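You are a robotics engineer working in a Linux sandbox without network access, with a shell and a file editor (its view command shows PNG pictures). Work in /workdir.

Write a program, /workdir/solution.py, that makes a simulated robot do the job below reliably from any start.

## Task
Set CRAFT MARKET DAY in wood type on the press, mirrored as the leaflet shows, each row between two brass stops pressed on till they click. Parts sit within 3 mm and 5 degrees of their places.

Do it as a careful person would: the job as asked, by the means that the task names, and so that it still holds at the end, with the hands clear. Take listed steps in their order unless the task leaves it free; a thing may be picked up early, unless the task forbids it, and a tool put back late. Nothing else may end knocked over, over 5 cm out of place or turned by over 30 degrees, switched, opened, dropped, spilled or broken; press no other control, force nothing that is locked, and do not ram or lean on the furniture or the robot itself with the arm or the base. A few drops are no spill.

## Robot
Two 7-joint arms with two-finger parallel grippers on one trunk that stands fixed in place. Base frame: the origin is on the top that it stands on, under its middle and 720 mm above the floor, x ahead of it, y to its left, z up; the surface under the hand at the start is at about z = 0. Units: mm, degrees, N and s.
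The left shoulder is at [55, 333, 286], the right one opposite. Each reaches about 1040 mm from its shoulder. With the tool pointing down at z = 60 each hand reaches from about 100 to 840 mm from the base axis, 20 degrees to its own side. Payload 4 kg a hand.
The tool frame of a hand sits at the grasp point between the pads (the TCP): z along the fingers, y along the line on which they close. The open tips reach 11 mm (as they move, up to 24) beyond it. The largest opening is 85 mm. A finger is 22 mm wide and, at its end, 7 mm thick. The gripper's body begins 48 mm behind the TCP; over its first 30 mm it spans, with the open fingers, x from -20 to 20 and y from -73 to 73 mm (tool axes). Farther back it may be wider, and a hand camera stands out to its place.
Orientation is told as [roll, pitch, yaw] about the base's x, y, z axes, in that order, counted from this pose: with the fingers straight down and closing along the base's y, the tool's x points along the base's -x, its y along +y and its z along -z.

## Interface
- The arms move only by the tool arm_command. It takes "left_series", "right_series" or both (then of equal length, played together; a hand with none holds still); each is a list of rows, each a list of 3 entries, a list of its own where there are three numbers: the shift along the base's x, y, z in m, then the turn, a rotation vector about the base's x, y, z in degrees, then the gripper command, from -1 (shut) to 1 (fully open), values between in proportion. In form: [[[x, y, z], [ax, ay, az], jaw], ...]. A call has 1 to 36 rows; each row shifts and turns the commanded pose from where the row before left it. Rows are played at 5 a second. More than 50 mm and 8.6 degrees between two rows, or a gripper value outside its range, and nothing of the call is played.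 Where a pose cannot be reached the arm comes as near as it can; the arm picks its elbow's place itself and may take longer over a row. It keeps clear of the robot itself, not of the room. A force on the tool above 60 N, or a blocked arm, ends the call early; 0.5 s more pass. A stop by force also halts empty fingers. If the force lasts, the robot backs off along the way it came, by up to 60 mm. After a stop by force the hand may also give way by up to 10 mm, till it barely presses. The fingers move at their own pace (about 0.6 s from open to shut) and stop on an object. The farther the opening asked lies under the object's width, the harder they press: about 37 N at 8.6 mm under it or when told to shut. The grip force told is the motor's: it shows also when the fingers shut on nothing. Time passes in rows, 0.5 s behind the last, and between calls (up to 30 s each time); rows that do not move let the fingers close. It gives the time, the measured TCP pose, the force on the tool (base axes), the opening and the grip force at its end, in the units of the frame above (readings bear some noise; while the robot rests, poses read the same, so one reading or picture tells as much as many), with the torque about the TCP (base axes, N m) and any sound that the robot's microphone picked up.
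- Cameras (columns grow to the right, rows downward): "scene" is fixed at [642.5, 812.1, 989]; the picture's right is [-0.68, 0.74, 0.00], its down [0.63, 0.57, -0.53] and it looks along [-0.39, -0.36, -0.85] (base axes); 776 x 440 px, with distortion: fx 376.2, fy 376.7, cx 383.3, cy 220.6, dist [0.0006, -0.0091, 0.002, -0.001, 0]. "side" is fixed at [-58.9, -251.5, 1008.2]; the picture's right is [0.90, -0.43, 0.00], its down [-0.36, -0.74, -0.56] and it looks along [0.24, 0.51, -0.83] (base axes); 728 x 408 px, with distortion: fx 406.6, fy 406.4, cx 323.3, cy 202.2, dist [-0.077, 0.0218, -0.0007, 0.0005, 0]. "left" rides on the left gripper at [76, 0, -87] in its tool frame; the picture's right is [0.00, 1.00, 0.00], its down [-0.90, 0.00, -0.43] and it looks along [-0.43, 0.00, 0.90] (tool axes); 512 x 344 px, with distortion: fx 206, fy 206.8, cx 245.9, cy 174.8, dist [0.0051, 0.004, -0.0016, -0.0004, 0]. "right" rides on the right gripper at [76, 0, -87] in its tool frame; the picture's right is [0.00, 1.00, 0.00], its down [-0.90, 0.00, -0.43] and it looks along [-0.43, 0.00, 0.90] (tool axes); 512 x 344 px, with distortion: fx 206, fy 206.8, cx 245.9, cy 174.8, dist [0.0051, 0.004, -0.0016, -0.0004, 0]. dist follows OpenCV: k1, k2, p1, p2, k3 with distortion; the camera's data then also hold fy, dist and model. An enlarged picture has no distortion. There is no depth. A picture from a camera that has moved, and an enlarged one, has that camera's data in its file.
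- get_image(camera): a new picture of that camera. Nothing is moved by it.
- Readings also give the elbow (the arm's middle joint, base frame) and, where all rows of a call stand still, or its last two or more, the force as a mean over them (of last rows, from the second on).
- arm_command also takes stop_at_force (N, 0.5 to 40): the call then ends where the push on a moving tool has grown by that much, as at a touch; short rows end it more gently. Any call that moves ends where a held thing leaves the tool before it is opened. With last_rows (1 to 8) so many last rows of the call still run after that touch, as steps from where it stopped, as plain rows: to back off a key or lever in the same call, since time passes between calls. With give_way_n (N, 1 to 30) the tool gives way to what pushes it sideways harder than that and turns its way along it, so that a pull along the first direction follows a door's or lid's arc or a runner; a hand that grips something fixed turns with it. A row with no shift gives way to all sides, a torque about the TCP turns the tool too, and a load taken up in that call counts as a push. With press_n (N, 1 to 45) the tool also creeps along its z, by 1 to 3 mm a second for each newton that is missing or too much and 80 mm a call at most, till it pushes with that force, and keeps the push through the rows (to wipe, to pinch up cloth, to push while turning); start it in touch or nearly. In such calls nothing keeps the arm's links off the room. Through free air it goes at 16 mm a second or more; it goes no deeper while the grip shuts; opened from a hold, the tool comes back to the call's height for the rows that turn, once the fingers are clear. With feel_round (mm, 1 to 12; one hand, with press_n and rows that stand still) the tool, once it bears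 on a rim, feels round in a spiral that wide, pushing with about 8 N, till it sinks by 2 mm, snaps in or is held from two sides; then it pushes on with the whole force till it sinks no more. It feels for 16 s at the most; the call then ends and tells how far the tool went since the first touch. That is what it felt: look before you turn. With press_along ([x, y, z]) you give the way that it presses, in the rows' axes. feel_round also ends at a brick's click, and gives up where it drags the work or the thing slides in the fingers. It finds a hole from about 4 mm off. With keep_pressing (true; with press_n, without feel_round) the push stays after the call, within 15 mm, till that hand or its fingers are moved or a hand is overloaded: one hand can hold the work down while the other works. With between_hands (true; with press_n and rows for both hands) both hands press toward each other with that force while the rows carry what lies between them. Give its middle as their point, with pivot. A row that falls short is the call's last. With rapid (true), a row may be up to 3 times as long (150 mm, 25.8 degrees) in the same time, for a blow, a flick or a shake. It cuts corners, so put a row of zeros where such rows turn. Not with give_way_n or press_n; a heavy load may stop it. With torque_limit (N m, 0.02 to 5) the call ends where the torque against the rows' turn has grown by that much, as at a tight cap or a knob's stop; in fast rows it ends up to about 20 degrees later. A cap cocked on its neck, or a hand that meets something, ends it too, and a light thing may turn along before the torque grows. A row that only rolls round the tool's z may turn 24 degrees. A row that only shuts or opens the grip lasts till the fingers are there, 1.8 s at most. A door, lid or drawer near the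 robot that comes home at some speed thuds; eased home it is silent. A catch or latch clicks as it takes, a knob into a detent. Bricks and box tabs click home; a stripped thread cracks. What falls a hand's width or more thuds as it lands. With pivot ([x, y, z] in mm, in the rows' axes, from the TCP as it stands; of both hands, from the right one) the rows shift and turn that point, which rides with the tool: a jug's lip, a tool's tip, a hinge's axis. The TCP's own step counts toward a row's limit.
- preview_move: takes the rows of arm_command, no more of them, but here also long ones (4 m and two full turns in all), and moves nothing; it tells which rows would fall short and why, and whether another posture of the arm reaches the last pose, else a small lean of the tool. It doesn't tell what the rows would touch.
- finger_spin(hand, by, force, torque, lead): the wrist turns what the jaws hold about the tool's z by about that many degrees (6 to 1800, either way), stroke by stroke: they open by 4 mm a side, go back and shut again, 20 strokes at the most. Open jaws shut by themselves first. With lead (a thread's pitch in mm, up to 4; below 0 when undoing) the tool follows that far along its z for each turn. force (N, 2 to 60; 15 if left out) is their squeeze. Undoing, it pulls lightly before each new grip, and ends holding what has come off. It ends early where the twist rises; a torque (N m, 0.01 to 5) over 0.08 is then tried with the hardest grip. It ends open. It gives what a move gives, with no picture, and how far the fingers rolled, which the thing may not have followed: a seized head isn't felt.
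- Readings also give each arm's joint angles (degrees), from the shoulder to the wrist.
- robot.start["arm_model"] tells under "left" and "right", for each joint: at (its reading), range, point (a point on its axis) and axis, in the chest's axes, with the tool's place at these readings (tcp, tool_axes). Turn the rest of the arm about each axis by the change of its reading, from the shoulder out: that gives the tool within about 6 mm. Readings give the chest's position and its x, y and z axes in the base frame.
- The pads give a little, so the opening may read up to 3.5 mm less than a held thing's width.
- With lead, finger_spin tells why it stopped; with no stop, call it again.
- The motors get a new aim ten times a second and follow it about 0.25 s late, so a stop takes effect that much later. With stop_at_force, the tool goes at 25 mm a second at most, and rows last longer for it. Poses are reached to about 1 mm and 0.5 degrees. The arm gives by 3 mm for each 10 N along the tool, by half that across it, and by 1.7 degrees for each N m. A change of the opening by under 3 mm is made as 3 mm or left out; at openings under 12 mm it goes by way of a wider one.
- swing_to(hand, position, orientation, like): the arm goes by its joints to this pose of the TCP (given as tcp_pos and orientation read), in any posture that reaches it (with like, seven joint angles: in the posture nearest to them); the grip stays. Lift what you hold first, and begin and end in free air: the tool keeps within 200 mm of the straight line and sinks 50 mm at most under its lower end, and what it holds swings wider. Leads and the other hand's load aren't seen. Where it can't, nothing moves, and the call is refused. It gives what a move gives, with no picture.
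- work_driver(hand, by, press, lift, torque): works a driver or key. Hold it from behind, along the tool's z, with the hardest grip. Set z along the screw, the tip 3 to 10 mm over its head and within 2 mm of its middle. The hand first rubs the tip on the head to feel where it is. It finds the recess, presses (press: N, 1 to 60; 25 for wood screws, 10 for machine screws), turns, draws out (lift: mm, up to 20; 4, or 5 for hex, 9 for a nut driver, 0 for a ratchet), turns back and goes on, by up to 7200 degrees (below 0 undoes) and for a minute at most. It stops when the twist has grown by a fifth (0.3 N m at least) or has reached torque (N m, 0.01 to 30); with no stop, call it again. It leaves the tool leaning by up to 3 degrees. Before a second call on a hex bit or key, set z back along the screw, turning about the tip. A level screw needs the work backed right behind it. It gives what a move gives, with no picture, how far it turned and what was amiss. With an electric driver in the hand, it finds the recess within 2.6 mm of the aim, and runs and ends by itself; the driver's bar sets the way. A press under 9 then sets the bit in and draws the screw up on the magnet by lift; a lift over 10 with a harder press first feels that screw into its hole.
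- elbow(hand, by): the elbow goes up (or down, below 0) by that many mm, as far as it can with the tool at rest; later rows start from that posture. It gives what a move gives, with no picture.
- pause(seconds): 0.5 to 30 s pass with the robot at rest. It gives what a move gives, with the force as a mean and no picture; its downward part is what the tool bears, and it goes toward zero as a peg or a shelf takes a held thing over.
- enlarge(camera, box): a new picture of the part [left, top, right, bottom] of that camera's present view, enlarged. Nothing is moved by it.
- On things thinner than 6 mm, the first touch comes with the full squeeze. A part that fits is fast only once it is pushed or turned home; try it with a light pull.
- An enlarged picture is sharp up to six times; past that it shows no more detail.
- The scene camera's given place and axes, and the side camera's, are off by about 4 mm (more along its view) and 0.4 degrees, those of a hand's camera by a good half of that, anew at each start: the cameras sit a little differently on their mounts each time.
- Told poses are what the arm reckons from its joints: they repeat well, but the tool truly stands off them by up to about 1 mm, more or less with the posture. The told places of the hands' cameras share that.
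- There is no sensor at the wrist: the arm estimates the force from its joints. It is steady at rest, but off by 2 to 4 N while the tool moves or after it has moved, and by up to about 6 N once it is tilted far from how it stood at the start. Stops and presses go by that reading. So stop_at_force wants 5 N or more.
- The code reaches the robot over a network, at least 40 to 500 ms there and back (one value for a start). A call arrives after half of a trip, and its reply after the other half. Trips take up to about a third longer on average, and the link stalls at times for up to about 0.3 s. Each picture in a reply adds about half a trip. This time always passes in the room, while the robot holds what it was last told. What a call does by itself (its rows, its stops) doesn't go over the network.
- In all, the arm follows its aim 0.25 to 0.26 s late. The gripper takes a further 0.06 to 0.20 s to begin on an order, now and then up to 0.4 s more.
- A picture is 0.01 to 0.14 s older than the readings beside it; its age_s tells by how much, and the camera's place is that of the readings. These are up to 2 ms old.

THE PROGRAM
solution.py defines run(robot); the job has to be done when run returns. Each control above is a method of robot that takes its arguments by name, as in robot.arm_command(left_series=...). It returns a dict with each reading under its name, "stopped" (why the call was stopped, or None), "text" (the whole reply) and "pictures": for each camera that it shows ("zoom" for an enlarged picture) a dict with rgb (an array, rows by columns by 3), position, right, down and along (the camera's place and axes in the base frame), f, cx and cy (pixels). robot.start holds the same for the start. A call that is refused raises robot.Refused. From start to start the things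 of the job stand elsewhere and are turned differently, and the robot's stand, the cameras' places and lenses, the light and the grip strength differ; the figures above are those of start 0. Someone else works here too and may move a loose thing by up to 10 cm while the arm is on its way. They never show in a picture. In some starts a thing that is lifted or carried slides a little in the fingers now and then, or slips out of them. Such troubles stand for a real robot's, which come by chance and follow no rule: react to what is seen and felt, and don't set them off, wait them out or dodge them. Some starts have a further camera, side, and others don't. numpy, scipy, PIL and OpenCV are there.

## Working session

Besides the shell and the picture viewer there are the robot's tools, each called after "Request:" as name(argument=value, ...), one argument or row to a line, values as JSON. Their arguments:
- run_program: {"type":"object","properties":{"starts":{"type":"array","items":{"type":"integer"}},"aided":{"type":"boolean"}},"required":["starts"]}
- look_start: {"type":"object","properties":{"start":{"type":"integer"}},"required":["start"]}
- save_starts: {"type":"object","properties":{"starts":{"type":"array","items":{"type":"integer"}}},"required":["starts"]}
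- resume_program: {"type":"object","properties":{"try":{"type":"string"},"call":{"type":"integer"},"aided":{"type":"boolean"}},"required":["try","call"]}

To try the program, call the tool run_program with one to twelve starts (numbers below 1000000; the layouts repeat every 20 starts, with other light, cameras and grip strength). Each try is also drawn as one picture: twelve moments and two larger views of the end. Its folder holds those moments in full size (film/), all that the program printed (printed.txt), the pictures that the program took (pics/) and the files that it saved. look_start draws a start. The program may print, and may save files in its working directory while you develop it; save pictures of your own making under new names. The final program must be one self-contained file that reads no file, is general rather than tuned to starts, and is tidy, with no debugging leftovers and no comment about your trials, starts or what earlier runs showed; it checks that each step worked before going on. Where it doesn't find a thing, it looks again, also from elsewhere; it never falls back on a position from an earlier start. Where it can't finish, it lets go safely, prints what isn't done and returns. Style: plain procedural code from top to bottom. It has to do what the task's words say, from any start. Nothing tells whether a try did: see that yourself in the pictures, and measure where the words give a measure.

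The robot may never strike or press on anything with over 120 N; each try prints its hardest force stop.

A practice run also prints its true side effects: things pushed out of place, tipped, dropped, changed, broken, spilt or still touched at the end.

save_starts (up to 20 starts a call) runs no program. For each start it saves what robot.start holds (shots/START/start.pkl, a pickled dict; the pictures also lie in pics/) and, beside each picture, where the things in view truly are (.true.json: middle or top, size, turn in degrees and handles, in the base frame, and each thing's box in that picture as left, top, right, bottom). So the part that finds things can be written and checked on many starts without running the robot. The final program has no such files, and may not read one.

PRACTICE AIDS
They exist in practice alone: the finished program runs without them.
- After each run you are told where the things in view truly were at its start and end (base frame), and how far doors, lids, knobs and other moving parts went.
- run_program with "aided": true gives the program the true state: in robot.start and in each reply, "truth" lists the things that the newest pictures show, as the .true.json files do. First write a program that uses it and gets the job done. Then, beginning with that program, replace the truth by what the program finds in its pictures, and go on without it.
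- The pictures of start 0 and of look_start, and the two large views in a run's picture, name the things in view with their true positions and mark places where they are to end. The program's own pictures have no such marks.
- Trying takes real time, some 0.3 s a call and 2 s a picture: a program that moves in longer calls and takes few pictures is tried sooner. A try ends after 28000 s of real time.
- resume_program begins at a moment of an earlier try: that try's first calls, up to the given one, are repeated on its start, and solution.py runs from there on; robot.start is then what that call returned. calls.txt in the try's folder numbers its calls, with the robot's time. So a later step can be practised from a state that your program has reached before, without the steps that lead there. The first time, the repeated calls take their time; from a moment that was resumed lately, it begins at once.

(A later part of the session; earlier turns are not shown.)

```bash
cd /workdir && cat src/s4_plan.py src/s5_move.py
```

```text
# ---------------------------------------------------------------- keeping clear

ROOMY = 10.0


def solid(pose, xs, ys, zs, radius=0.0):
    """A box whose upright edges are padded by a radius."""
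    spans = np.array([xs, ys, zs], float)
    return Record(into=inv(pose @ shift(*spans.mean(1))), half=(spans[:, 1] - spans[:, 0]) / 2, radius=radius)


def rod(a, b, radius, beyond=0.0):
    along = np.subtract(b, a)
    axis = np.cross((0, 0, 1), along)
    angle = math.degrees(math.atan2(norm(axis), along[2]))
    pose = shift(*a) @ turn(*(axis * angle / (norm(axis) + 1e-9)))
    return solid(pose, (0, 0), (0, 0), (-beyond, norm(along) + beyond), radius)


def part_solid(part):
    if part.kind == STOP:
        return solid(part.pose, (0, 0), (0, 0), (0, STOP_HEIGHT), 10)
    half = WIDTH[part.kind] / 2
    return solid(part.pose, (-half, half), (-LENGTH / 2, LENGTH / 2), (0, TYPE_HEIGHT))


def walls(job):
    return [solid(job.press, (-2000, 2000), (480, 900), (0, 2000)),
            solid(job.press, (-2000, -950), (-2000, 500), (0, 2000))]


def tall_fixtures(job):
    """The roller with its frame, the leaflet, the wall with its shelf, and the robot's fixed parts."""
    press, base = job.press, np.eye(4)
    things = [rod(*apply(press, [(-150, 172, 66), (150, 172, 66)]), 24),
              solid(press, (-167, 167), (163, 181), (66, 144)),
              solid(press, (-800, 800), (305, 500), (772, 1100)),
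              solid(press, (380, 1000), (300, 500), (0, 75)),
              solid(base, (0, 0), (0, 0), (0, 47), 53),
              solid(base, (0, 0), (0, 0), (0, 100), 38),
              solid(base, (-83, 70), (-21, 21), (92, 109), 6),
              solid(base, (-83, -83), (0, 0), (92, 120), 35),
              rod((0, 0, 107), (-225, 0, 900), 27)] + walls(job)
    for side in (-1, 1):
        things.append(solid(press @ shift(159 * side), (-11, 11), (140, 205), (0, 99)))
        things.append(solid(press @ shift(540 * side), (-15, 15), (420, 500), (650, 780)))
    for x, y, _ in job.shoulder.values():
        things += [solid(base, (x, x), (y, y), (0, 345), 56), solid(base, (x - 66, x), (y - 32, y + 32), (0, 150))]
    if job.leaflet is None:
        return things + [solid(press, (-800, -100), (100, 500), (0, 275))]
    return things + [solid(job.leaflet @ turn(x=-LEAFLET_LEAN), (-225, 225), (-8, 20), (-10, 310)),
                     solid(job.leaflet, (-225, 225), (65, 200), (0, 150))]


def fixtures(job):
    """The bench, then the press's bed with its rails, feet, bars and pins, then the tall fixtures."""
    press = job.press
    things = [solid(np.eye(4), (-3000, 3000), (-3000, 3000), (-500, 0)), solid(press, (-172, 172), (-118, 215), (0, BED))]
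    for side in (-1, 1):
        things.append(solid(press @ shift(160 * side), (-11, 11), (-118, 215), (0, 31)))
        things += [solid(press @ shift(181 * side, y), (-12, 12), (-13, 13), (0, 14)) for y in (-98, 170)]
    things += [solid(press, (-148, 148), (y - 4, y + 4), (0, BAR_TOP)) for _, y in ROWS]
    things += [solid(press, (x, x), (y, y), (0, PIN_TOP), 3) for x, y in PINS]
    return things + tall_fixtures(job)


def arm_solids(job, hand, tool):
    arm = posture(job, hand, tool[None])
    joints = [job.shoulder[hand], arm.elbow[0], arm.wrist[0], tool[:3, 3]]
    return [rod(a, b, radius, 45) for a, b, radius in zip(joints, joints[1:], (70, 70, 95))]


def obstacles(job, hand, without=None, parked=False):
    """All that this hand has to keep clear of; the other arm is where it stands now, or parked."""
    other = other_hand(hand)
    tool = job.home[other] if parked else tool_now(job, other)
    parts = [part for part in job.loose + job.placed if part is not without]
    return fixtures(job) + arm_solids(job, other, tool) + [part_solid(part) for part in parts]


def distance(thing, points):
    x, y, z = np.moveaxis(abs(apply(thing.into, points)) - thing.half, -1, 0)
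    flat = np.hypot(np.maximum(x, 0), np.maximum(y, 0)) + np.minimum(np.maximum(x, y), 0) - thing.radius
    return np.hypot(np.maximum(flat, 0), np.maximum(z, 0)) + np.minimum(np.maximum(flat, z), 0)


def posture(job, hand, tools):
    """How the arm stands for each tool pose with its elbow up, and how far that is from its limits."""
    shoulder = job.shoulder[hand]
    wrist = tools[:, :3, 3] - HAND_LENGTH * tools[:, :3, 2]
    x, y, z = (wrist - shoulder).T
    span, bearing = np.sqrt(x * x + y * y + z * z), np.arctan2(y, x)
    rise = np.arctan2(z, np.hypot(x, y)) + np.arccos(
        np.clip((UPPER_ARM ** 2 + span ** 2 - FOREARM ** 2) / (2 * UPPER_ARM * span), -1, 1))
    elbow = shoulder + UPPER_ARM * np.c_[np.cos(rise) * np.cos(bearing), np.cos(rise) * np.sin(bearing), np.sin(rise)]
    forearm = (wrist - elbow) / norm(wrist - elbow, axis=1, keepdims=True)
    across = np.c_[np.sin(bearing), -np.cos(bearing), 0 * bearing]
    m = np.stack([np.cross(across, forearm), across, forearm], axis=1) @ tools[:, :3, :3]
    twist = np.degrees(np.arctan2(m[:, 1, 0] - m[:, 0, 1], m[:, 0, 0] + m[:, 1, 1]))
    bend = np.degrees(np.arccos(np.clip(m[:, 2, 2], -1, 1)))
    roll = np.degrees(np.arctan2(-m[:, 1, 2], -m[:, 0, 2]))
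    # A hand that comes into line with the forearm lets the wrist flip over.
    droop = np.degrees(np.arctan2(-m[:, 0, 2], m[:, 2, 2]))
    stretch = np.min([span - SHORTEST, LONGEST - span, 4 * (114 - bend), 4 * (droop - 11),
                      4 * (86 - np.degrees(rise)), 4 * (168 - abs(np.degrees(bearing)))], axis=0)
    return Record(wrist=wrist, elbow=elbow, bearing=np.degrees(bearing), twist=twist, stretch=stretch,
                  winding=np.minimum(178 - abs(twist), 205 - abs(twist - roll)))


def clearance(job, hand, tools, shape, things):
    """For each tool pose the least gap between the hand or its arm and the things, up to ROOMY."""
    gap = np.full(len(tools), ROOMY)
    for group in shape:
        middle = (group[:, :3].min(0) + group[:, :3].max(0)) / 2
        size = (norm(group[:, :3] - middle, axis=1) + group[:, 3]).max()
        middles = tools[:, :3, :3] @ middle + tools[:, :3, 3]
        for thing in things:
            near = np.flatnonzero((distance(thing, middles) - size < gap) & (gap > -6))
            if len(near):
                points = group[:, :3] @ tools[near, :3, :3].transpose(0, 2, 1) + tools[near, None, :3, 3]
                gap[near] = np.minimum(gap[near], (distance(thing, points) - group[:, 3]).min(1))
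    arm = posture(job, hand, tools)
    links = np.concatenate([np.linspace(arm.wrist, arm.elbow, 6), np.linspace(arm.elbow, job.shoulder[hand], 7)[1:4]])
    for thing in things:
        if thing.half[2] > 35:
            gap = np.minimum(gap, distance(thing, links).min(0) - 52)
    # The true elbow swings sideways as the hand turns.
    return np.min([gap] + [distance(wall, arm.elbow) - 158 for wall in walls(job)], axis=0)


def strain(job, hand, stages, shape, things):
    """How awkward each tool pose is over the stages of a move; infinite where it won't do."""
    cost = np.zeros(len(stages[0]))
    for tools in stages:
        arm = posture(job, hand, tools)
        here = 2 * np.maximum(1 - arm.stretch / 45, 0) ** 2 + 2 * np.maximum(1 - arm.winding / 45, 0) ** 2
        cost = np.maximum(cost, np.where((arm.stretch > 4) & (arm.winding > 2), here, np.inf))
    gap = np.full(len(cost), ROOMY)
    for tools in stages:
        left = np.flatnonzero(np.isfinite(cost) & (gap > 1))
        gap[left] = np.minimum(gap[left], clearance(job, hand, tools[left], shape, things))
    return np.where(gap > 1, cost + 4 * np.maximum(1 - gap / 5, 0) ** 2, np.inf)


# ---------------------------------------------------------------- ways for a hand

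EFFORT = np.array([1, 1, 1.5, 1.5, 1.5, 1.5])


def tools_from(coords):
    """Tool poses from rows of x, y, z, yaw, tilt and roll."""
    coords = np.reshape(coords, (-1, 6))
    tools = np.tile(np.eye(4), (len(coords), 1, 1))
    tools[:, :3, :3] = Rotation.from_euler("ZYX", coords[:, 3:], degrees=True).as_matrix()
    tools[:, :3, 3] = coords[:, :3]
    return tools @ DOWN


def coords_of(tool):
    return np.r_[tool[:3, 3], Rotation.from_matrix((tool @ DOWN)[:3, :3]).as_euler("ZYX", degrees=True)]


def headings(tools):
    return np.degrees(np.arctan2(-tools[..., 0, 1], tools[..., 1, 1]))


def coords_along(waypoints, length, angle):
    """Coordinates along a way, in steps of at most this length and angle."""
    coords = [waypoints[:1]]
    for a, b in zip(waypoints, waypoints[1:]):
        turning = math.hypot(abs(b[3] - a[3]) + abs(b[5] - a[5]), b[4] - a[4])
        count = math.ceil(max(norm(b[:3] - a[:3]) / length, turning / angle, 1e-6))
        coords.append(np.linspace(a, b, count + 1)[1:])
    return np.vstack(coords)


def steps_along(waypoints, length, angle):
    return tools_from(coords_along(waypoints, length, angle))


def detours(a, b, climb):
    """The straight way between two rows of coordinates and ways over random waypoints, the shortest first."""
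    chance, ways = np.random.default_rng(1), [np.array([a, b])]
    for count in (1, 2) * 240:
        vias = a + (b - a) * np.sort(chance.uniform(0, 1, (count, 3)), axis=0)[:, [0, 0, 0, 1, 2, 2]]
        vias[:, 4:] *= np.clip(chance.uniform(-0.3, 1.7), 0, 1)
        vias += chance.uniform(0.1, 1) * chance.normal(size=(count, 6)) * (150, 150, 0, 35, 15 * (climb > 50), 0)
        vias[:, 2] += climb * chance.uniform(0, 1) ** 2
        ways.append(np.vstack([a, vias, b]))
    return sorted(ways, key=lambda way: norm(np.diff(way, axis=0) * EFFORT, axis=1).sum())


def lattice(job, hand, top, shape, things):
    """The coordinates of upright tool poses all round the arm's base that are free and no higher than top."""
    radii, heights = (230, 245, 260, 295, 340, 400, 470, 540), [z for z in (95, 120, 160, 220, 290) if z <= top]
    bearing, radius, z, twist = np.array(list(itertools.product(range(-160, 161, 10), radii, heights, range(-165, 166, 22)))).T
    x, y = job.shoulder[hand][:2, None] + radius * np.array([np.cos(np.radians(bearing)), np.sin(np.radians(bearing))])
    nodes = np.c_[x, y, z, bearing + 180 - twist, 0 * z, 0 * z]
    nodes = nodes[posture(job, hand, tools_from(nodes)).stretch > 14]
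    return nodes[clearance(job, hand, tools_from(nodes), shape, things) >= ROOMY]


def lattice_ways(nodes, is_clear):
    """Yields clear ways from the first node to the second over the others."""
    tree = cKDTree(nodes * EFFORT)
    links = tree.sparse_distance_matrix(tree, 95, output_type="coo_matrix").tolil()
    for end in (0, 1):
        lengths, near = tree.query(tree.data[end], min(150, len(nodes)))
        links[end, near] = links[near, end] = lengths ** 2 / 60
    links, passable = links.tocsr(), functools.cache(lambda i, j: is_clear(nodes[[i, j]]))
    for _ in range(120):
        lengths, onward = dijkstra(links, indices=1, return_predecessors=True)
        if np.isinf(lengths[0]):
            return
        path = [0]
        while path[-1] != 1:
            path.append(onward[path[-1]])
        blocked = [link for link in zip(path, path[1:]) if not passable(*link)]
        for i, j in blocked or zip(path, path[1:]):
            links[j, i] = np.inf
        if not blocked:
            kept = [0]
            while kept[-1] != 1:
                kept.append(next(j for j in path[::-1] if passable(kept[-1], j)))
            yield nodes[kept]


def routes(job, hand, start, goal, shape, things, climb, twist_now):
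    """Yields clear ways from one tool pose to another as waypoints, the simple ones first."""
    ends = np.array([start, goal])
    a, b, arm = coords_of(start), coords_of(goal), posture(job, hand, ends)
    twist = twist_now + wrap(arm.twist[0] - twist_now)
    # Yaws are counted so that they tell how far the wrist is wound.
    for coords, yaw in zip((a, b), arm.bearing + 180 - (twist, arm.twist[1])):
        coords[3] = yaw + wrap(coords[3] - yaw)
    end_gaps = clearance(job, hand, ends, shape, things) - 0.5

    def is_clear(way):
        coords = coords_along(way, 14, 4)
        tools = tools_from(coords)
        along = posture(job, hand, tools)
        twists = along.bearing + 180 - coords[:, 3]
        twists += wrap(along.twist - twists)
        if along.stretch.min() < min(arm.stretch.min() - 1, 12) or abs(twists).max() > max(178, abs(twist) + 2):
            return False
        if along.winding.min() < min(arm.winding.min() - 8, 0) and abs(twist) < 170:
            return False
        needed = np.minimum(np.min(end_gaps + norm((coords[:, None] - (a, b)) * EFFORT, axis=2) / 12, axis=1), 8)
        return all((clearance(job, hand, tools[part], shape, things) >= needed[part]).all()
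                   for part in (slice(len(tools) // 2 % 5, None, 5), slice(None)))

    yield from itertools.islice(filter(is_clear, detours(a, b, climb)), 0, 24, 6)
    nodes = lattice(job, hand, max(a[2], b[2], 90) + 35 + climb, shape, things)
    yield from itertools.islice(lattice_ways(np.vstack([a, b, nodes]), is_clear), 3)


def home_of(job, hand):
    """A place where the arm waits, high up and away from the press."""
    x, y, _ = job.shoulder[hand]
    bearings = np.arange(-140, 141, 10)
    tools = tools_from([(x + radius * math.cos(math.radians(b)), y + radius * math.sin(math.radians(b)), z, b + 180, 0, 0)
                        for radius, z in ((330, 170), (360, 230), (430, 310)) for b in bearings])
    wide = [group + (0, 0, 0, 25) for group in hand_shape(85)]
    cost = strain(job, hand, [tools], wide, fixtures(job))
    outward = np.sign(y) * (tools[:, 1, 3] - y)
    from_press = norm(tools[:, :2, 3] - job.press[:2, 3], axis=1)
    return tools[np.argmin(100 * cost - np.minimum(outward, 160) - np.minimum(from_press, 380) - 0.3 * tools[:, 0, 3])]


def sight_gap(job, target, eyes):
    """How narrowly the lines of sight from these eyes to a place miss the tall fixtures."""
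    rays = np.linspace(target, eyes, 32)[4:]
    return np.min([distance(thing, rays) for thing in tall_fixtures(job)], axis=(0, 1))


def viewpoints(job, hand, target, distance_off, best_slant):
    """Tool poses from which the hand's camera sees the target ahead of the fingers, and their strain."""
    tools = tools_from([(0, 0, 0, yaw, tilt, 0) for yaw in range(0, 360, 15) for tilt in (0, 10, 20, 30, 40, 50)])
    sight = CAMERA @ turn(x=10) @ shift(z=distance_off)
    tools[:, :3, 3] = target - (tools @ sight)[:, :3, 3]
    slant = np.degrees(np.arccos(np.clip(-(tools @ sight)[:, 2, 2], -1, 1)))
    wide = [group + (0, 0, 0, 15) for group in hand_shape(85)]
    things = obstacles(job, hand, parked=True)
    gaps = sight_gap(job, target, (tools @ CAMERA)[:, :3, 3])
    poorness = ((slant - best_slant) / 30) ** 2 + np.where(gaps > 0, 3 * np.maximum(1 - gaps / 30, 0), np.inf)
    return tools, strain(job, hand, [tools], wide, things) + poorness


def other_hand(hand):
    return HANDS[1 - HANDS.index(hand)]


def tool_now(job, hand):
    turned = np.eye(4)
    turned[:3, :3] = Rotation.from_euler("xyz", job.now[hand + "_orientation"], degrees=True).as_matrix()
    return shift(*job.now[hand + "_tcp_pos"]) @ turned @ DOWN


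# ---------------------------------------------------------------- moving and looking

def rows_through(job, hand, tools):
    jaw = float(np.clip(job.opening[hand] / 42.5 - 1, -1, 1))
    return [[((b[:3, 3] - a[:3, 3]) / 1000).tolist(), six_of(b @ inv(a))[3:].tolist(), jaw]
            for a, b in zip(tools, tools[1:])]


def can_follow(job, hand, waypoints):
    """Asks the robot whether its arm gets through these waypoints."""
    reply = job.robot.preview_move(**{hand + "_series": rows_through(job, hand, steps_along(waypoints, 400, 60))})
    return "fall short" not in reply["text"]


def play(job, hand, rows, **options):
    """Plays rows till they end or something stops them; tells whether they ran to their end."""
    for first in range(0, len(rows), 36):
        job.now = job.robot.arm_command(**{hand + "_series": rows[first:first + 36]}, **options)
        job.clicks += "snap" in job.now["text"]
        if job.now["stopped"]:
            return False
    return True


def straight_to(job, hand, goal):
    a, b = coords_of(tool_now(job, hand)), coords_of(goal)
    b[3] = a[3] + wrap(b[3] - a[3])
    return np.array([a, b])


def move(job, hand, goal, step=30.0, **options):
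    """A straight move to a tool pose nearby."""
    return play(job, hand, rows_through(job, hand, steps_along(straight_to(job, hand, goal), step, 8)), **options)


def set_opening(job, hand, opening):
    job.opening[hand] = opening
    play(job, hand, rows_through(job, hand, [np.eye(4)] * 2))


def opening_now(job, hand):
    return float(job.now[hand + "_gripper_width"])


def twist_now(job, hand):
    angles = job.now[hand + "_joint angles"]
    return (angles[4] + angles[6]) * job.twist_sign[hand]


def is_flipped(job, hand):
    """Whether the upper arm or the wrist has turned over, which leaves them too little room to move."""
    angles = job.now[hand + "_joint angles"]
    return max(abs(angles[2]), abs(angles[4])) > 115


def raise_elbow(job, hand, allowed):
    """The elbow wanders off during long moves, while the ways are planned with it upright."""
    upright = posture(job, hand, tool_now(job, hand)[None])
    if norm(upright.elbow[0] - job.now[hand + "_elbow"]) > allowed and upright.winding[0] > 25:
        sunk = upright.elbow[0, 2] - job.now[hand + "_elbow"][2]
        job.now = job.robot.elbow(hand=hand, by=float(np.clip(sunk + 30, 30, 400)))


def follow(job, hand, way):
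    """Goes along a way, in short stages where the elbow has little room; False if it does not arrive."""
    tools = steps_along(way, 25 if job.held else 45, 8)
    room = min(distance(thing, posture(job, hand, tools).elbow).min() for thing in walls(job)) - 55
    stage = 4 if room < 150 or is_flipped(job, hand) else 8 if room < 250 else 18
    for first in range(0, len(tools) - 1, stage):
        if not play(job, hand, rows_through(job, hand, tools[first:first + stage + 1])):
            return False
        if norm(six_of(inv(tools[:first + stage + 1][-1]) @ tool_now(job, hand))) > 8:
            return False
        raise_elbow(job, hand, min(room / 3, 110))
    return True


def travel(job, hand, goal, shape=None, things=None, climb=250.0):
    """Takes the hand to a tool pose by a clear way; False if there is none."""
    shape = shape or hand_shape(round(max(opening_now(job, hand), job.opening[hand])))
    things = things or obstacles(job, hand)
    for way in routes(job, hand, tool_now(job, hand), goal, shape, things, climb, twist_now(job, hand)):
        if can_follow(job, hand, way):
            return follow(job, hand, way)
    return False


def look(job, hand, target=None, zoom=1.0):
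    """A picture from a hand's camera, enlarged round the target, with the fingers marked as in the way."""
    lens = job.lens[hand]
    size = np.array(lens.rgb.shape[1::-1], float)
    lens.pose = tool_now(job, hand) @ CAMERA
    middle = size / 2 if target is None else project(lens, target)
    middle = np.clip(middle, size / zoom / 2, size - size / zoom / 2)
    box = np.round(np.r_[middle - size / zoom / 2, middle + size / zoom / 2]).astype(int)
    shot = job.robot.enlarge(camera=hand, box=box.tolist())["pictures"]["zoom"]
    pic = picture_from(shot, job.mount[hand], job.balance[hand])
    pic.tool = pic.told @ inv(CAMERA)
    # Moves are commanded in the arm's own reckoning, which differs a little from the camera's.
    pic.to_arm = tool_now(job, hand) @ inv(pic.tool)
    return cover(pic, [apply(pic.tool, block) for block in gripper_blocks(opening_now(job, hand))])
```

```bash
cd /workdir && cat src/s6_prep.py src/s7_track.py
```

```text
# ---------------------------------------------------------------- getting to know the scene

def new_job(robot):
    start = robot.start
    job = Record(robot=robot, now=start, press=None, leaflet=None, held=None, clicks=0, upset=False, steps=[],
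                 loose=[], placed=[], views=[], hints=[], scans=[], shunned=[], last_seen={},
                 lens={}, mount={}, balance={}, opening={}, shoulder={}, twist_sign={}, base_sign={}, home={})
    chest = np.eye(4)
    chest[:3] = np.c_[np.transpose(start["chest axes"]), start["chest position"]]
    for hand in HANDS:
        model = start["arm_model"][hand]
        job.shoulder[hand] = apply(chest, (*model["point"][0][:2], model["point"][1][2]))
        job.twist_sign[hand] = np.sign(np.dot(model["axis"][6], model["tool_axes"][2]))
        job.base_sign[hand] = np.sign(model["axis"][0][2])
        job.lens[hand] = picture_from(start["pictures"][hand])
        job.mount[hand], job.balance[hand], job.opening[hand] = np.eye(4), np.ones(3), 85.0
    for name, shot in start["pictures"].items():
        pic = picture_from(shot)
        if name in HANDS:
            pic = cover(pic, [apply(tool_now(job, name), block) for block in gripper_blocks(85)], 4)
        job.views.append(pic)
    return job


def park(job, hand):
    """Takes an empty hand to its waiting place, by the joints if its posture allows no other way."""
    home = job.home[hand]
    arrived = norm(six_of(inv(home) @ tool_now(job, hand))) < 6 or (not is_flipped(job, hand) and travel(job, hand, home))
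    if arrived and not is_flipped(job, hand):
        return
    here, tucked = tool_now(job, hand), home.copy()
    tucked[:3, 3] = *(0.65 * home[:2, 3] + 0.35 * job.shoulder[hand][:2]), 200
    like = [float(posture(job, hand, home[None]).bearing[0] * job.base_sign[hand]), 0, 0, 105, 0, 75, 0]
    for start in [shift(z=max(height - here[2, 3], 0)) @ here for height in (300, 380, 230)] + [tucked]:
        if travel(job, hand, start):
            try:
                job.now = job.robot.swing_to(hand=hand, position=home[:3, 3].tolist(), like=like,
                                             orientation=[0.0, 0.0, float(coords_of(home)[3])])
                return
            except job.robot.Refused:
                continue
    raise Trouble(f"the {hand} hand finds no way to its waiting place")


def reach(job, hand, goal):
    """Takes an empty hand to a tool pose, with the other arm out of the way."""
    park(job, other_hand(hand))
    if not is_flipped(job, hand) and travel(job, hand, goal):
        return True
    park(job, hand)
    return travel(job, hand, goal)


def view(job, hand, target, distance_off, zoom, unlike, slant=0):
    """A picture of a place from above, taken with another yaw than those named; None if out of reach."""
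    tools, cost = viewpoints(job, hand, target, distance_off, slant)
    yaws = np.array([coords_of(tool)[3] for tool in tools])
    cost += 0.2 * abs(wrap(yaws - coords_of(tool_now(job, hand))[3])) / 90
    for yaw in unlike:
        cost += 4 * np.maximum(1 - abs(wrap(yaws - yaw)) / 75, 0)
    for index in np.argsort(cost)[:9:3]:
        if np.isfinite(cost[index]) and reach(job, hand, tools[index]):
            return look(job, hand, target, zoom)
    return None


def solve_mounts(job, sightings):
    """The press's pose and the cameras' true places on the hands, from sightings of the press."""
    def unpack(values):
        mounts = {hand: nudge(values[3 + 6 * k:9 + 6 * k]) for k, hand in enumerate(HANDS)}
        return job.press @ shift(*values[:2]) @ turn(z=values[2]), mounts

    def misfit(values):
        press, mounts = unpack(values)
        errors = [six_of(inv(press) @ told @ mounts[hand] @ seen) / (0.5, 0.5, 0.5, 0.3, 0.3, 0.1)
                  for hand, told, seen in sightings]
        return np.concatenate(errors + [values[3:] / np.tile((1.5, 1.5, 3, 0.3, 0.3, 0.3), 2)])

    job.press, job.mount = unpack(least_squares(misfit, np.zeros(15), loss="soft_l1").x)


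def calibrate(job):
    """Each hand looks at the press from three sides."""
    pics, sightings = [], []
    for hand in HANDS:
        yaws = []
        for _ in range(5):
            pic = view(job, hand, apply(job.press, (0, 0, BAR_TOP)), 250, 1.5, yaws)
            if pic is None:
                break
            yaws.append(coords_of(pic.tool)[3])
            pose, share = fit([pic], job.press, press_edges(), (10, 10, 4, 0.3, 0.3, 3),
                              [(0, 20, 2), (1, 20, 2), (2, 6, 3), (5, 4, 1)])
            if share > 0.5:
                pics.append((hand, pic))
                sightings.append((hand, pic.told, inv(pic.pose) @ pose))
                solve_mounts(job, sightings)
            if sum(h == hand for h, _ in pics) == 3:
                break
    if not pics:
        raise Trouble("the press is not where it seemed to be")
    for k, (hand, pic) in enumerate(pics):
        pic.pose = pic.told @ job.mount[hand]
        pose, _ = fit([pic], job.press, press_edges(), (2, 2, 2, 0.2, 0.2, 0.5))
        sightings[k] = (hand, pic.told, inv(pic.pose) @ pose)
        rgb, seen = plan_view(pic, pose @ shift(z=BED), np.arange(-130, 131, 5), np.array([-50, -36, -22, 22, 36, 50]))
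        grey = np.median(rgb[seen], axis=0)
        job.balance[hand] = job.balance[hand] * (grey.mean() / grey) ** (1 / sum(h == hand for h, _ in pics))
    solve_mounts(job, sightings)


# ---------------------------------------------------------------- keeping track of the parts

SURVEY = ((330, 110), (330, -120), (0, -200), (-340, -120), (-340, 70))
OUTSKIRTS = ((0, 0), (-480, 20), (500, 0), (250, -230), (-250, -230))
UNDER_ROLLER = ((75, 158), (-75, 158), (75, 192), (-75, 192))
NEEDED = [STOP] * 6 + [kind for word, _ in ROWS for kind in word]


def leaflet_block(job, rim=0):
    return apply(job.leaflet @ turn(x=-LEAFLET_LEAN), corners((-220 - rim, 220 + rim), (-rim / 2, 5), (0, 305 + rim)))


def off_the_bench(job):
    """Blocks that hide the bench."""
    blocks = [apply(job.press, corners((-172, 172), (-118, 215), (0, 28))), leaflet_block(job),
              apply(job.press, np.vstack([corners((-169, 169), (140, 205), (0, 99)), corners((-167, 167), (172,), (144,))]))]
    return blocks + [apply(part.pose, hull_of(part.kind)) for part in job.placed + job.loose if lowest(part.kind, part.pose) > 12]


def known_blocks(job):
    """Blocks round all that is known and may look like wood or brass."""
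    def post(x, y, radius, top):
        return np.vstack([ring(radius, 0, 12), ring(radius, top, 12)]) + (x, y, 0)

    blocks = [apply(job.press @ shift(z=BED), post(x, y, 5, PIN_TOP + 2 - BED)) for x, y in PINS]
    blocks += [apply(job.press, corners((-167, 167), (160, 184), (120, 146))),
               apply(job.press, corners((-41, 41), (-112, -103), (BED,)))]
    blocks += [post(x, y, 50, 200) for x, y, _ in job.shoulder.values()]
    return blocks + [leaflet_block(job, 20)] + [apply(part.pose, hull_of(part.kind)) for part in job.placed + job.loose]


def centre_of(part):
    return (part.pose @ middle_of(part.kind))[:3, 3]


def coincide(a, b):
    return norm(centre_of(a) - centre_of(b)) < 16


def is_stray(part):
    """Whether a loose part lies in any other way than face up on the bench."""
    return lean_of(part.pose) > 7 or lowest(part.kind, part.pose) > 5


def forget(job, part):
    job.loose = [other for other in job.loose if not coincide(other, part)]


def lose(job, part):
    forget(job, part)
    job.last_seen[part.kind] = centre_of(part)


def is_gone(pic, part):
    """Whether the picture shows bare bench where the part should be."""
    pixels = project(pic, apply(part.pose, 0.6 * body_of(part.kind) + (0, 0, 4)))[None]
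    seen = sample(pic.free, pixels, cv2.BORDER_CONSTANT) > 0
    return np.mean(seen & (greenness(sample(pic.rgb, pixels)) > 0)) > 0.4


def in_sight(job, pic, spot):
    seen = sample(pic.free, project(pic, spot + ring(20, 0, 8))[None], cv2.BORDER_CONSTANT)
    return seen.all() and norm(spot - pic.pose[:3, 3]) < 400 and sight_gap(job, spot, pic.pose[:3, 3]) > 20


def take_in(job, pic):
    """Brings the lists of loose parts and of odd spots up to date with a picture; gives the parts that it shows."""
    parts = find_parts(pic, job.press, off_the_bench(job))
    for part in parts:
        part.range = norm(apply(inv(pic.pose), part.pose[:3, 3])) / part.share ** 2
        earlier = [old for old in job.loose if old.kind == part.kind and coincide(old, part)]
        if part.kind == STOP:
            part.pose = right_way_round([pic], turned_like(part.pose, earlier[0].pose) if earlier else part.pose)
        if not any(old.range < part.range and norm(centre_of(old) - centre_of(part)) < 5 for old in earlier):
            forget(job, part)
            job.loose.append(part)
    for old in list(job.loose):
        if not any(coincide(old, part) for part in parts) and is_gone(pic, old):
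            lose(job, old)
    unseen = [spot for spot in job.hints if not in_sight(job, pic, spot)]
    job.hints = [spot for spot in odd_spots(pic, known_blocks(job), off_the_bench(job)) + unseen
                 if all(distance(part_solid(part), spot) > 6 for part in job.loose)]
    return parts


def missing(job):
    kinds = list(NEEDED)
    for part in job.placed + job.loose:
        if part.kind in kinds:
            kinds.remove(part.kind)
    return kinds


def best_view(job, target, distance_off, zoom, unlike, slant):
    """A picture of a place from the hand that gets there more easily; None if neither does."""
    costs = {hand: viewpoints(job, hand, target, distance_off, slant)[1].min()
             + norm(target - job.shoulder[hand]) / 400 for hand in HANDS}
    for hand in sorted(HANDS, key=costs.get):
        pic = view(job, hand, target, distance_off, zoom, unlike, slant)
        if pic is not None:
            return pic
    return None


def scan(job, target, distance_off, zoom=1.3, slant=0):
    """Looks at a place from a side from which it has not been scanned lately."""
    unlike = [yaw for place, yaw in job.scans if norm(place - target) < 90][-3:]
    pic = best_view(job, target, distance_off, zoom, unlike, slant)
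    if pic is not None:
        job.scans.append((target, headings(pic.tool)))
        job.views.append(pic)
        take_in(job, pic)
    return pic


def examine(job, spot):
    """Looks closely from three sides at something that may be a missing part."""
    kinds, pics = missing(job), []
    for slant in (0, 35, 35):
        pics.append(scan(job, spot, 190, 2.2, slant))
        if not slant:
            spot = min((hint for hint in job.hints if norm(hint - spot) < 45), key=lambda hint: norm(hint - spot), default=None)
        if spot is None or missing(job) != kinds:
            return
    roller = np.vstack([apply(job.press @ shift(x, 172, 66) @ turn(y=90), ring(23, 0, 16)) for x in (-150, 150)])
    pics = [cover(pic, [roller]) for pic in pics if pic is not None]
    part = match_anyhow(pics, known_blocks(job), fixtures(job), kinds, spot) if len(pics) > 1 else None
    if part and not any(coincide(part, other) for other in job.loose + job.placed):
        job.loose.append(part)
        job.hints = [hint for hint in job.hints if distance(part_solid(part), hint) > 20]


def search(job, kind, tries):
    """Looks for a missing part where it was last seen, at odd spots from there outward, and all over the bench."""
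    near = np.r_[job.last_seen.get(kind, job.press[:3, 3])[:2], 20]
    places = [(apply(job.press, (x, y, 20)), 0) for x, y in SURVEY + OUTSKIRTS]
    places += [(apply(job.press, (x, y, 25)), 50) for x, y in UNDER_ROLLER if kind in job.last_seen]
    places, visited = itertools.cycle([(near, 0)] * 2 + sorted(places, key=lambda place: norm(place[0] - near))), []
    for attempt in range(tries):
        if kind not in missing(job):
            return
        costs = [norm(hint - near) + 300 * sum(norm(hint - place) < 40 for place in visited) for hint in job.hints]
        if attempt % 3 == 0 or min(costs, default=np.inf) > 150 + 25 * attempt:
            place, slant = next(places)
            scan(job, place, 280, slant=slant)
        else:
            visited.append(job.hints[np.argmin(costs)])
            examine(job, visited[-1])


def survey(job):
    for x, y in SURVEY:
        scan(job, apply(job.press, (x, y, 20)), 320)


def search_all(job, tries):
    for kind in sorted(set(missing(job))):
        search(job, kind, tries)


def see_again(job, pic, part):
    """Measures a loose part anew in a picture from close by; None if it is not there."""
    if sight_gap(job, centre_of(part), pic.pose[:3, 3]) < 10:
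        return part
    found = [other for other in take_in(job, pic) if coincide(other, part)]
    if not found:
        pose, share = fit_level([pic], part.kind, part.pose, 6, 5)
        pose = right_way_round([pic], pose) if part.kind == STOP else pose
        found = [Record(kind=part.kind, pose=pose)] if share > 0.5 else []
    if not found or found[0].kind != part.kind:
        return None
    forget(job, part)
    job.loose.append(Record(kind=part.kind, pose=found[0].pose, range=0.0))
    return job.loose[-1]


def look_at_end(job, part):
    """Finds out at which end a lying stop has its hole."""
    across = math.degrees(math.atan2(part.pose[0, 2], -part.pose[1, 2]))
    pic = best_view(job, centre_of(part), 190, 2.2, [across, across + 180], 45)
    if pic is not None and see_again(job, pic, part) is None:
        doubt(job, part)


def doubt(job, part):
    """Takes a part that is not as it seemed off the list and looks for it anew."""
    lose(job, part)
    search(job, part.kind, 12)
    return False
```

```bash
cd /workdir && cat src/s8_grip.py src/sa_main.py
```

```text
# ---------------------------------------------------------------- choosing a grip

CARRY_HEIGHT, JAW_ROOM = 61.0, 7.5
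# The fingers close along one of a part's axes.
LENGTHWISE, CROSSWISE, FLATWISE = range(3)
JAW_LINES = (turn(), turn(z=90), turn(x=90))


def span_of(kind, jaws=LENGTHWISE):
    return ((WIDTH[kind], WIDTH[kind], STOP_HEIGHT) if kind == STOP else (LENGTH, WIDTH[kind], TYPE_HEIGHT))[jaws]


@functools.lru_cache(maxsize=None)
def grips_for(kind, jaws):
    """Ways to hold a part: tool poses in its frame, and how poorly each one holds."""
    pad = corners(np.linspace(-11, 11, 12), (0,), tip_of(span_of(kind, jaws)) - np.linspace(0, 30, 16))
    if kind == STOP:
        top, yaws, asides, floors = STOP_HEIGHT, (0,), (0, -4, 4), (3, 6)
    else:
        room = span_of(kind, CROSSWISE - jaws) / 2 - 7
        top, yaws, floors = SHOULDER, (0, 180), (4, 9)
        asides = [aside for aside in (0, -6, 6, -12, 12) if abs(aside) <= room]
    tools, costs = [], []
    for yaw, tilt, aside, floor in itertools.product(yaws, (-20, -10, 0, 10, 20, 30, 40, 45, 50), asides, floors):
        tool = turn(y=tilt) @ DOWN
        points = apply(tool, pad)
        up = floor - points[:, 2].min()
        tools.append(JAW_LINES[jaws] @ turn(z=yaw) @ shift(aside - points[points[:, 2] + up <= top, 0].mean(), 0, up) @ tool)
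        costs.append(0.6 * ((tilt - 3) / 30) ** 2 + 0.6 * (aside / 8) ** 2 + 0.9 * (floor > floors[0]))
    return np.array(tools), np.array(costs)


def lookalikes(kind, pose):
    """All the poses that a part in this pose may as well be said to have."""
    return np.array([pose @ turn(z=yaw) for yaw in (range(0, 360, 15) if kind == STOP else (0,))])


def raised(kind, pose):
    """A part's pose at the height at which it is carried."""
    return shift(z=max(CARRY_HEIGHT - lowest(kind, pose), 30)) @ pose


def lifted(kind, pose, tools, slanted):
    """Where tool poses at a part get to when it is raised, straight up or back along the fingers."""
    ends = tools.copy()
    ends[..., :3, 3] += (raised(kind, pose) - pose)[2, 3] * (tools[..., :3, 2] / tools[..., 2:3, 2] if slanted else np.eye(3)[2])
    return ends


def grip_strain(job, hand, kind, pose, tools, span, without, slanted=False):
    """For each tool pose at a part: the strain of having the open hand there and on its way up."""
    ends, things = lifted(kind, pose, tools, slanted), obstacles(job, hand, without, parked=True)
    cost = strain(job, hand, [tools, (tools + ends) / 2, ends], hand_shape(round(span + JAW_ROOM)), things)
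    if slanted:
        left = np.flatnonzero(np.isfinite(cost))
        swept = np.linspace(0, (ends - tools)[left, None, :3, 3], 6)[1:] + apply(pose, hull_of(kind))
        cost[left[np.min([distance(thing, swept) for thing in things], axis=(0, 1, 3), initial=0) < -1]] = np.inf
    if without is not None:
        cost += 2 * (sight_gap(job, tools[:, :3, 3], (ends @ CAMERA)[:, :3, 3]) < 15)
    for shunned_hand, tool in job.shunned:
        if shunned_hand == hand:
            unlike = norm(tools[:, :3, 3] - tool[:3, 3], axis=1) / 15 + norm(tools[:, :3, :3] - tool[:3, :3], axis=(1, 2)) * 4
            cost += 6 * np.exp(-unlike)
    return cost


def holds(job, hand, kind, pose, part=None, jaws=LENGTHWISE):
    """For each grip: the best of the poses that a part lying here may be said to have, and the cost."""
    (grips, poorness), span, poses = grips_for(kind, jaws), span_of(kind, jaws), lookalikes(kind, pose)
    costs = grip_strain(job, hand, kind, pose, (poses[:, None] @ grips).reshape(-1, 4, 4), span, part).reshape(len(poses), -1)
    return [Record(hand=hand, kind=kind, part=part, span=span, grip=grip, pose=poses[costs[:, k].argmin()], rest=np.eye(4),
                   slanted=False, strain=costs[:, k].min(), cost=costs[:, k].min() + poorness[k] + jaws / 2)
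            for k, grip in enumerate(grips)]


def any_holds(job, part):
    """The best holds of a part that lies face up, for either hand and either line of the fingers."""
    return [hold for hand in HANDS for jaws in range(1 if part.kind == STOP else 2)
            for hold in cheapest(holds(job, hand, part.kind, part.pose, part, jaws), 2)]


def middle_grip(kind, jaws, turned, depth):
    """A tool pose in a part's frame, turned about its middle, with the fingertips this far beyond the middle."""
    return middle_of(kind) @ turned @ DOWN @ shift(z=depth - tip_of(span_of(kind, jaws)))


def turning_holds(job, hand, part, jaws, slanted):
    """Holds of a stray part, each with a side on which the hand can lay it down."""
    kind, span = part.kind, span_of(part.kind, jaws)
    depths = (4, 2, 0, -2) if kind == STOP else (7, 4, 1, -2, -6)
    choices = list(itertools.product((0,) if kind == STOP else (0, 180), range(0, 360, 5), range(len(depths))))
    grips = np.array([middle_grip(kind, jaws, JAW_LINES[jaws] @ turn(z=yaw) @ turn(y=angle), depths[k])
                      for yaw, angle, k in choices])
    poses = lookalikes(kind, part.pose)
    tools = poses[:, None] @ grips
    costs = 3 * (1 + tools[..., 2, 2]) + 6 * tools[..., 2, 1] ** 2 + [0.4 * k for _, _, k in choices]
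    fair = (tools[..., 2, 2] < -0.55) & (abs(tools[..., 2, 1]) < 0.65)
    costs[fair] += grip_strain(job, hand, kind, part.pose, tools[fair], span, part, slanted)
    costs[~fair] = np.inf
    found = []
    for side in SIDES:
        rest = shift(z=3) @ resting(kind, turn(*side))
        ends = rest @ grips
        tips = ends[:, 2, 3] + tip_of(span) * ends[:, 2, 2] - 11 * abs(ends[:, 2, 0])
        clear = (ends[:, 2, 2] < -0.55) & (tips > 2)
        total = np.where(clear, costs.min(0) + 3 * (1 + ends[:, 2, 2]) + abs(side[0]) / 9 + abs(side[1]) / 10, np.inf)
        found += [Record(hand=hand, kind=kind, part=part, span=span, grip=grips[k], side=side, rest=rest, cost=total[k],
                         slanted=slanted, pose=poses[costs[:, k].argmin()]) for k in np.argsort(total)[:9:3]]
    return found


def righting_holds(pick):
    """The holds with which the part, once it has been laid on a side, can be turned on toward face up."""
    kind, jaws, angle = pick.kind, CROSSWISE if pick.side[0] else LENGTHWISE, norm(pick.side)
    grips = [middle_grip(kind, jaws, turn(*np.multiply(pick.side, tilt / angle - 1)) @ JAW_LINES[jaws] @ turn(z=yaw), 2)
             for yaw in (0, 180) for tilt in (37, 53) if angle]
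    return [Record(hand=hand, kind=kind, part=pick.part, span=span_of(kind, jaws), grip=grip, rest=pick.rest, cost=0)
            for hand in HANDS for grip in grips]


def plan_of(hold, end, cost, final):
    return Record(hand=hold.hand, kind=hold.kind, part=hold.part, span=hold.span, grip=hold.grip, rest=hold.rest,
                  slanted=hold.slanted, start=hold.pose, end=end, cost=cost, final=final, in_hand=inv(hold.grip))


def cheapest(options, count):
    return sorted((option for option in options if np.isfinite(option.cost)), key=lambda option: option.cost)[:count]


def best_of(options):
    return min(cheapest(options, 1), default=None)


def free_spots(job):
    """Level poses where the bench has been seen bare and nothing lies."""
    spots = apply(job.press, corners(np.arange(-520, 521, 40), np.arange(-280, 201, 40), (0,)))
    discs = spots[:, None] + np.vstack([ring(45, 0, 16), ring(22, 0, 8)])
    bare = np.any([((greenness(sample(pic.rgb, project(pic, discs))) > 0)
                    & (sample(pic.free, project(pic, discs), cv2.BORDER_CONSTANT) > 0)).all(1) for pic in job.views], axis=0)
    things = fixtures(job)[1:] + [part_solid(part) for part in job.loose]
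    things += [solid(shift(x, y), (0, 0), (0, 0), (0, 30), 20) for x, y, _ in job.hints]
    room = np.min([distance(thing, spots + (0, 0, 12)) for thing in things], axis=0)
    if not np.any(bare & (room > 52)):
        raise Trouble("there is no room on the bench")
    return [shift(*spot) @ turn(z=yaw_of(job.press)) for spot in spots[bare & (room > 52)]]


def strain_on_bench(job, hold, spots):
    """The part's poses at each spot and each of twelve yaws, and the strain of the hold there."""
    poses = np.array([spot @ turn(z=yaw) @ hold.rest for spot in spots for yaw in range(0, 360, 30)])
    return poses, grip_strain(job, hold.hand, hold.kind, poses[0], poses @ hold.grip, hold.span, hold.part)


def relay_plans(job, picks, puts=()):
    """Plans that lay a part down on the bench, where it can then be gripped with one of the holds in puts."""
    spots = free_spots(job)
    onward = np.min([strain_on_bench(job, put, spots)[1] + put.cost for put in puts], axis=0) if puts else 0
    if puts and puts[0].kind == STOP and lean_of(puts[0].rest) < 45:
        onward = np.repeat(onward.reshape(-1, 12).min(1), 12)
    plans = []
    for pick in picks:
        poses, costs = strain_on_bench(job, pick, spots)
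        heading = headings(pick.pose @ pick.grip)
        costs += onward + pick.cost + 1.5
        costs += [apart(pose, pick.pose) / 500 + apart(pose, job.press) / 800 + abs(wrap(yaw - heading)) / 400
                  for pose, yaw in zip(poses, headings(poses @ pick.grip))]
        plans.append(plan_of(pick, poses[costs.argmin()], costs.min(), False))
    return plans


def rescue_plan(job, part):
    """The best way to bring a stray part onto the bench or to turn it toward face up; None if there is none."""
    plans, lines = [], (LENGTHWISE, FLATWISE) if part.kind == STOP else (LENGTHWISE, CROSSWISE, FLATWISE)
    for slanted in (False, True):
        options = [hold for hand in HANDS for jaws in lines for hold in turning_holds(job, hand, part, jaws, slanted)]
        for side in SIDES:
            picks = cheapest([hold for hold in options if hold.side == side], 4)
            if picks and all(picks[0].cost < plan.cost for plan in plans):
                plans += relay_plans(job, picks, righting_holds(picks[0]))
        if best_of(plans):
            return best_of(plans)
    return None


def clearing_plan(job, stray):
    """A way to take a loose part away from beside a stray one that the fingers can't get at; None if there is none."""
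    near = [part for part in job.loose if not is_stray(part) and apart(part.pose, stray.pose) < 85]
    near.sort(key=lambda part: apart(part.pose, stray.pose))
    return next(filter(None, (best_of(relay_plans(job, any_holds(job, part))) for part in near)), None)


def fingertip(tilt):
    """The pose of the shut hand whose lowest edge lies at the origin."""
    return turn(y=tilt) @ DOWN @ shift(11 * np.sign(tilt), 0, -tip_of(0))


def drags(job, hand, part):
    """Ways to put a fingertip on a part and draw it to where there is more room."""
    things, (points, normals, _) = obstacles(job, hand, part, parked=True), skin_of(part.kind)
    skin = apply(part.pose, points) + (0, 0, 2)
    tops = skin[normals @ part.pose[2, :3] > 0.8 * norm(normals, axis=1)]
    choices = list(itertools.product(tops[::len(tops) // 25 + 1], range(0, 360, 15), (-25, 0, 25, 40, 55)))
    tools = np.array([shift(*top) @ turn(z=yaw) @ fingertip(tilt) for top, yaw, tilt in choices])
    costs = strain(job, hand, [tools, shift(z=6) @ tools], hand_shape(0), things)
    costs += [(tilt / 40) ** 2 + norm(top - tops.mean(0)) / 12 for top, _, tilt in choices]
    tools, costs = tools[np.isfinite(costs)], costs[np.isfinite(costs)]

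    def gaps(points):
        return np.min([distance(thing, points) for thing in things], axis=0)

    found, halo = [], centre_of(part) + np.vstack([ring(35, 25, 12), ring(55, 55, 12)])
    for way in np.vstack([ring(15, 0, 12), ring(35, 0, 12)]) if len(tools) else ():
        gain = np.minimum(gaps(halo + way), 20).mean() - np.minimum(gaps(halo), 20).mean()
        if gain > 0 and gaps(np.linspace(skin, skin + way, 6)).min() > min(gaps(skin).min(), 0) - 0.5:
            ends = shift(*way) @ tools
            total = costs + strain(job, hand, [ends, shift(z=15) @ ends], hand_shape(0), things) - gain
            found.append(Record(hand=hand, tool=tools[total.argmin()], way=way, cost=total.min()))
    return found


def choose_plan(job, kind, goal):
    """The best way to bring a loose part of this kind to its goal, or nearer to it; None if there is none."""
    parts = [part for part in job.loose if part.kind == kind and not is_stray(part)]
    plans, puts = [], []
    for hand in HANDS:
        ends = holds(job, hand, kind, goal)
        puts += cheapest(ends, 3)
        for part in parts:
            plans += [plan_of(start, end.pose, start.cost + end.strain + apart(part.pose, goal) / 2000, True)
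                      for start, end in zip(holds(job, hand, kind, part.pose, part), ends)]
    if puts and all(plan.cost > best_of(puts).cost + 2.5 for plan in plans):
        plans += relay_plans(job, cheapest([hold for part in parts for hold in any_holds(job, part)], 8), puts)
    return best_of(plans)


# ---------------------------------------------------------------- the job

def steps_of(job):
    """The leaflet's steps: name, kind and goal of each part."""
    stops = [Record(name=f"the {'right' if x > 0 else 'left'} stop of {word}", kind=STOP, goal=job.press @ shift(x, y, STOP_SEAT))
             for (x, y), (word, _) in zip(PINS, ROWS * 2)]
    letters = []
    for (word, y), (x, _) in zip(ROWS, PINS):
        x -= WIDTH[STOP] / 2 + PLAY
        for kind in word:
            letters.append(Record(name=f"the {kind} of {word}", kind=kind, goal=job.press @ shift(x - WIDTH[kind] / 2, y, BED)))
            x -= WIDTH[kind] + PLAY
    return stops[:3] + letters + stops[3:]


def open_steps(job):
    return [step for step in job.steps if all(step.name != part.name for part in job.placed)]


def set_letters(job):
    return [part for part in job.placed if part.kind != STOP]


def take_back(job, part):
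    """Counts a part that is not in its place as loose again, and with a letter all that follows in its row."""
    for other in list(job.placed):
        x, y, _ = (inv(part.goal) @ other.goal)[:3, 3]
        if other is part or (part.kind != STOP and abs(y) < 20 and x < 0):
            job.placed = [kept for kept in job.placed if kept is not other]
            job.loose.append(Record(kind=other.kind, pose=other.pose, range=np.inf))


def set_part(job, step, plan):
    """Sets the held part and checks that it sits."""
    clicks = job.clicks
    place = deliver(job, plan)
    if place is None:
        job.upset = True
        return
    part = Record(**vars(step), pose=step.goal)
    job.placed.append(part)
    sits = first_astray(job, [part], look(job, plan.hand, centre_of(part), 1.2)) is None
    if sits and (step.kind != STOP or press_home(job, part, place, plan.hand, clicks)):
        job.shunned = []
        # All letters are looked over before the last stops close the rows, and again at the end.
        job.upset |= step is job.steps[-4] or not open_steps(job)
    else:
        shun(job, plan, plan.end)
        take_back(job, part)


def strays_of(job):
    return [part for part in job.loose if is_stray(part)]


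def next_plan(job, step):
    """Stray parts are put right first; then the step's part is set, or laid down for a better grip."""
    if all(part.kind != step.kind for part in job.loose):
        search(job, step.kind, 30)
    for _ in range(4):
        for part in strays_of(job):
            if part.kind == STOP and abs(lean_of(part.pose) - 90) < 45:
                look_at_end(job, part)
        for plan_for, part in itertools.product((rescue_plan, clearing_plan), strays_of(job)[::-1]):
            plan = plan_for(job, part)
            if plan is not None:
                return plan
        if not any(drag_out(job, part) for part in strays_of(job)):
            break
    return choose_plan(job, step.kind, step.goal)


def work_on(job, step):
    plan = next_plan(job, step)
    if plan is None:
        raise Trouble("a part that is needed can't be found or reached")
    if not pick_up(job, plan):
        return
    if plan.final:
        set_part(job, step, plan)
    elif not lay_down(job, plan, plan.end):
        shun(job, plan, plan.end)
    if not free_hand(job):
        job.upset = True
        search(job, plan.kind, 20)


def get_ready(job):
    job.press, _ = find_press(job.views)
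    job.leaflet, _ = find_leaflet(job.views, job.press)
    for hand in HANDS:
        job.home[hand] = home_of(job, hand)
    calibrate(job)
    survey(job)
    job.leaflet, _ = find_leaflet(job.views, job.press)
    search_all(job, 8)
    job.steps = steps_of(job)


def look_over(job):
    """After an upset: finds what is missing and checks that the set letters are still in their places."""
    job.upset = False
    search_all(job, 4)
    part = first_astray(job, set_letters(job))
    if part:
        take_back(job, part)


def set_type(job):
    tries = collections.Counter()
    while open_steps(job):
        step = open_steps(job)[0]
        tries[step.name] += 1
        if tries[step.name] > 40:
            raise Trouble(f"{step.name} does not go into its place")
        if tries[step.name] % 10 == 0:
            survey(job)
            search_all(job, 8)
        work_on(job, step)
        if job.upset and not strays_of(job):
            look_over(job)


def run(robot):
    job = new_job(robot)
    try:
        get_ready(job)
        set_type(job)
    except (Trouble, robot.Refused) as trouble:
        print("Gave up:", trouble)
        print("Not done:", ", ".join(step.name for step in open_steps(job)) or "the whole job")
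    try:
        free_hand(job)
        for hand in HANDS:
            park(job, hand)
    except (Trouble, robot.Refused) as trouble:
        print("The hands could not be taken away:", trouble)
```

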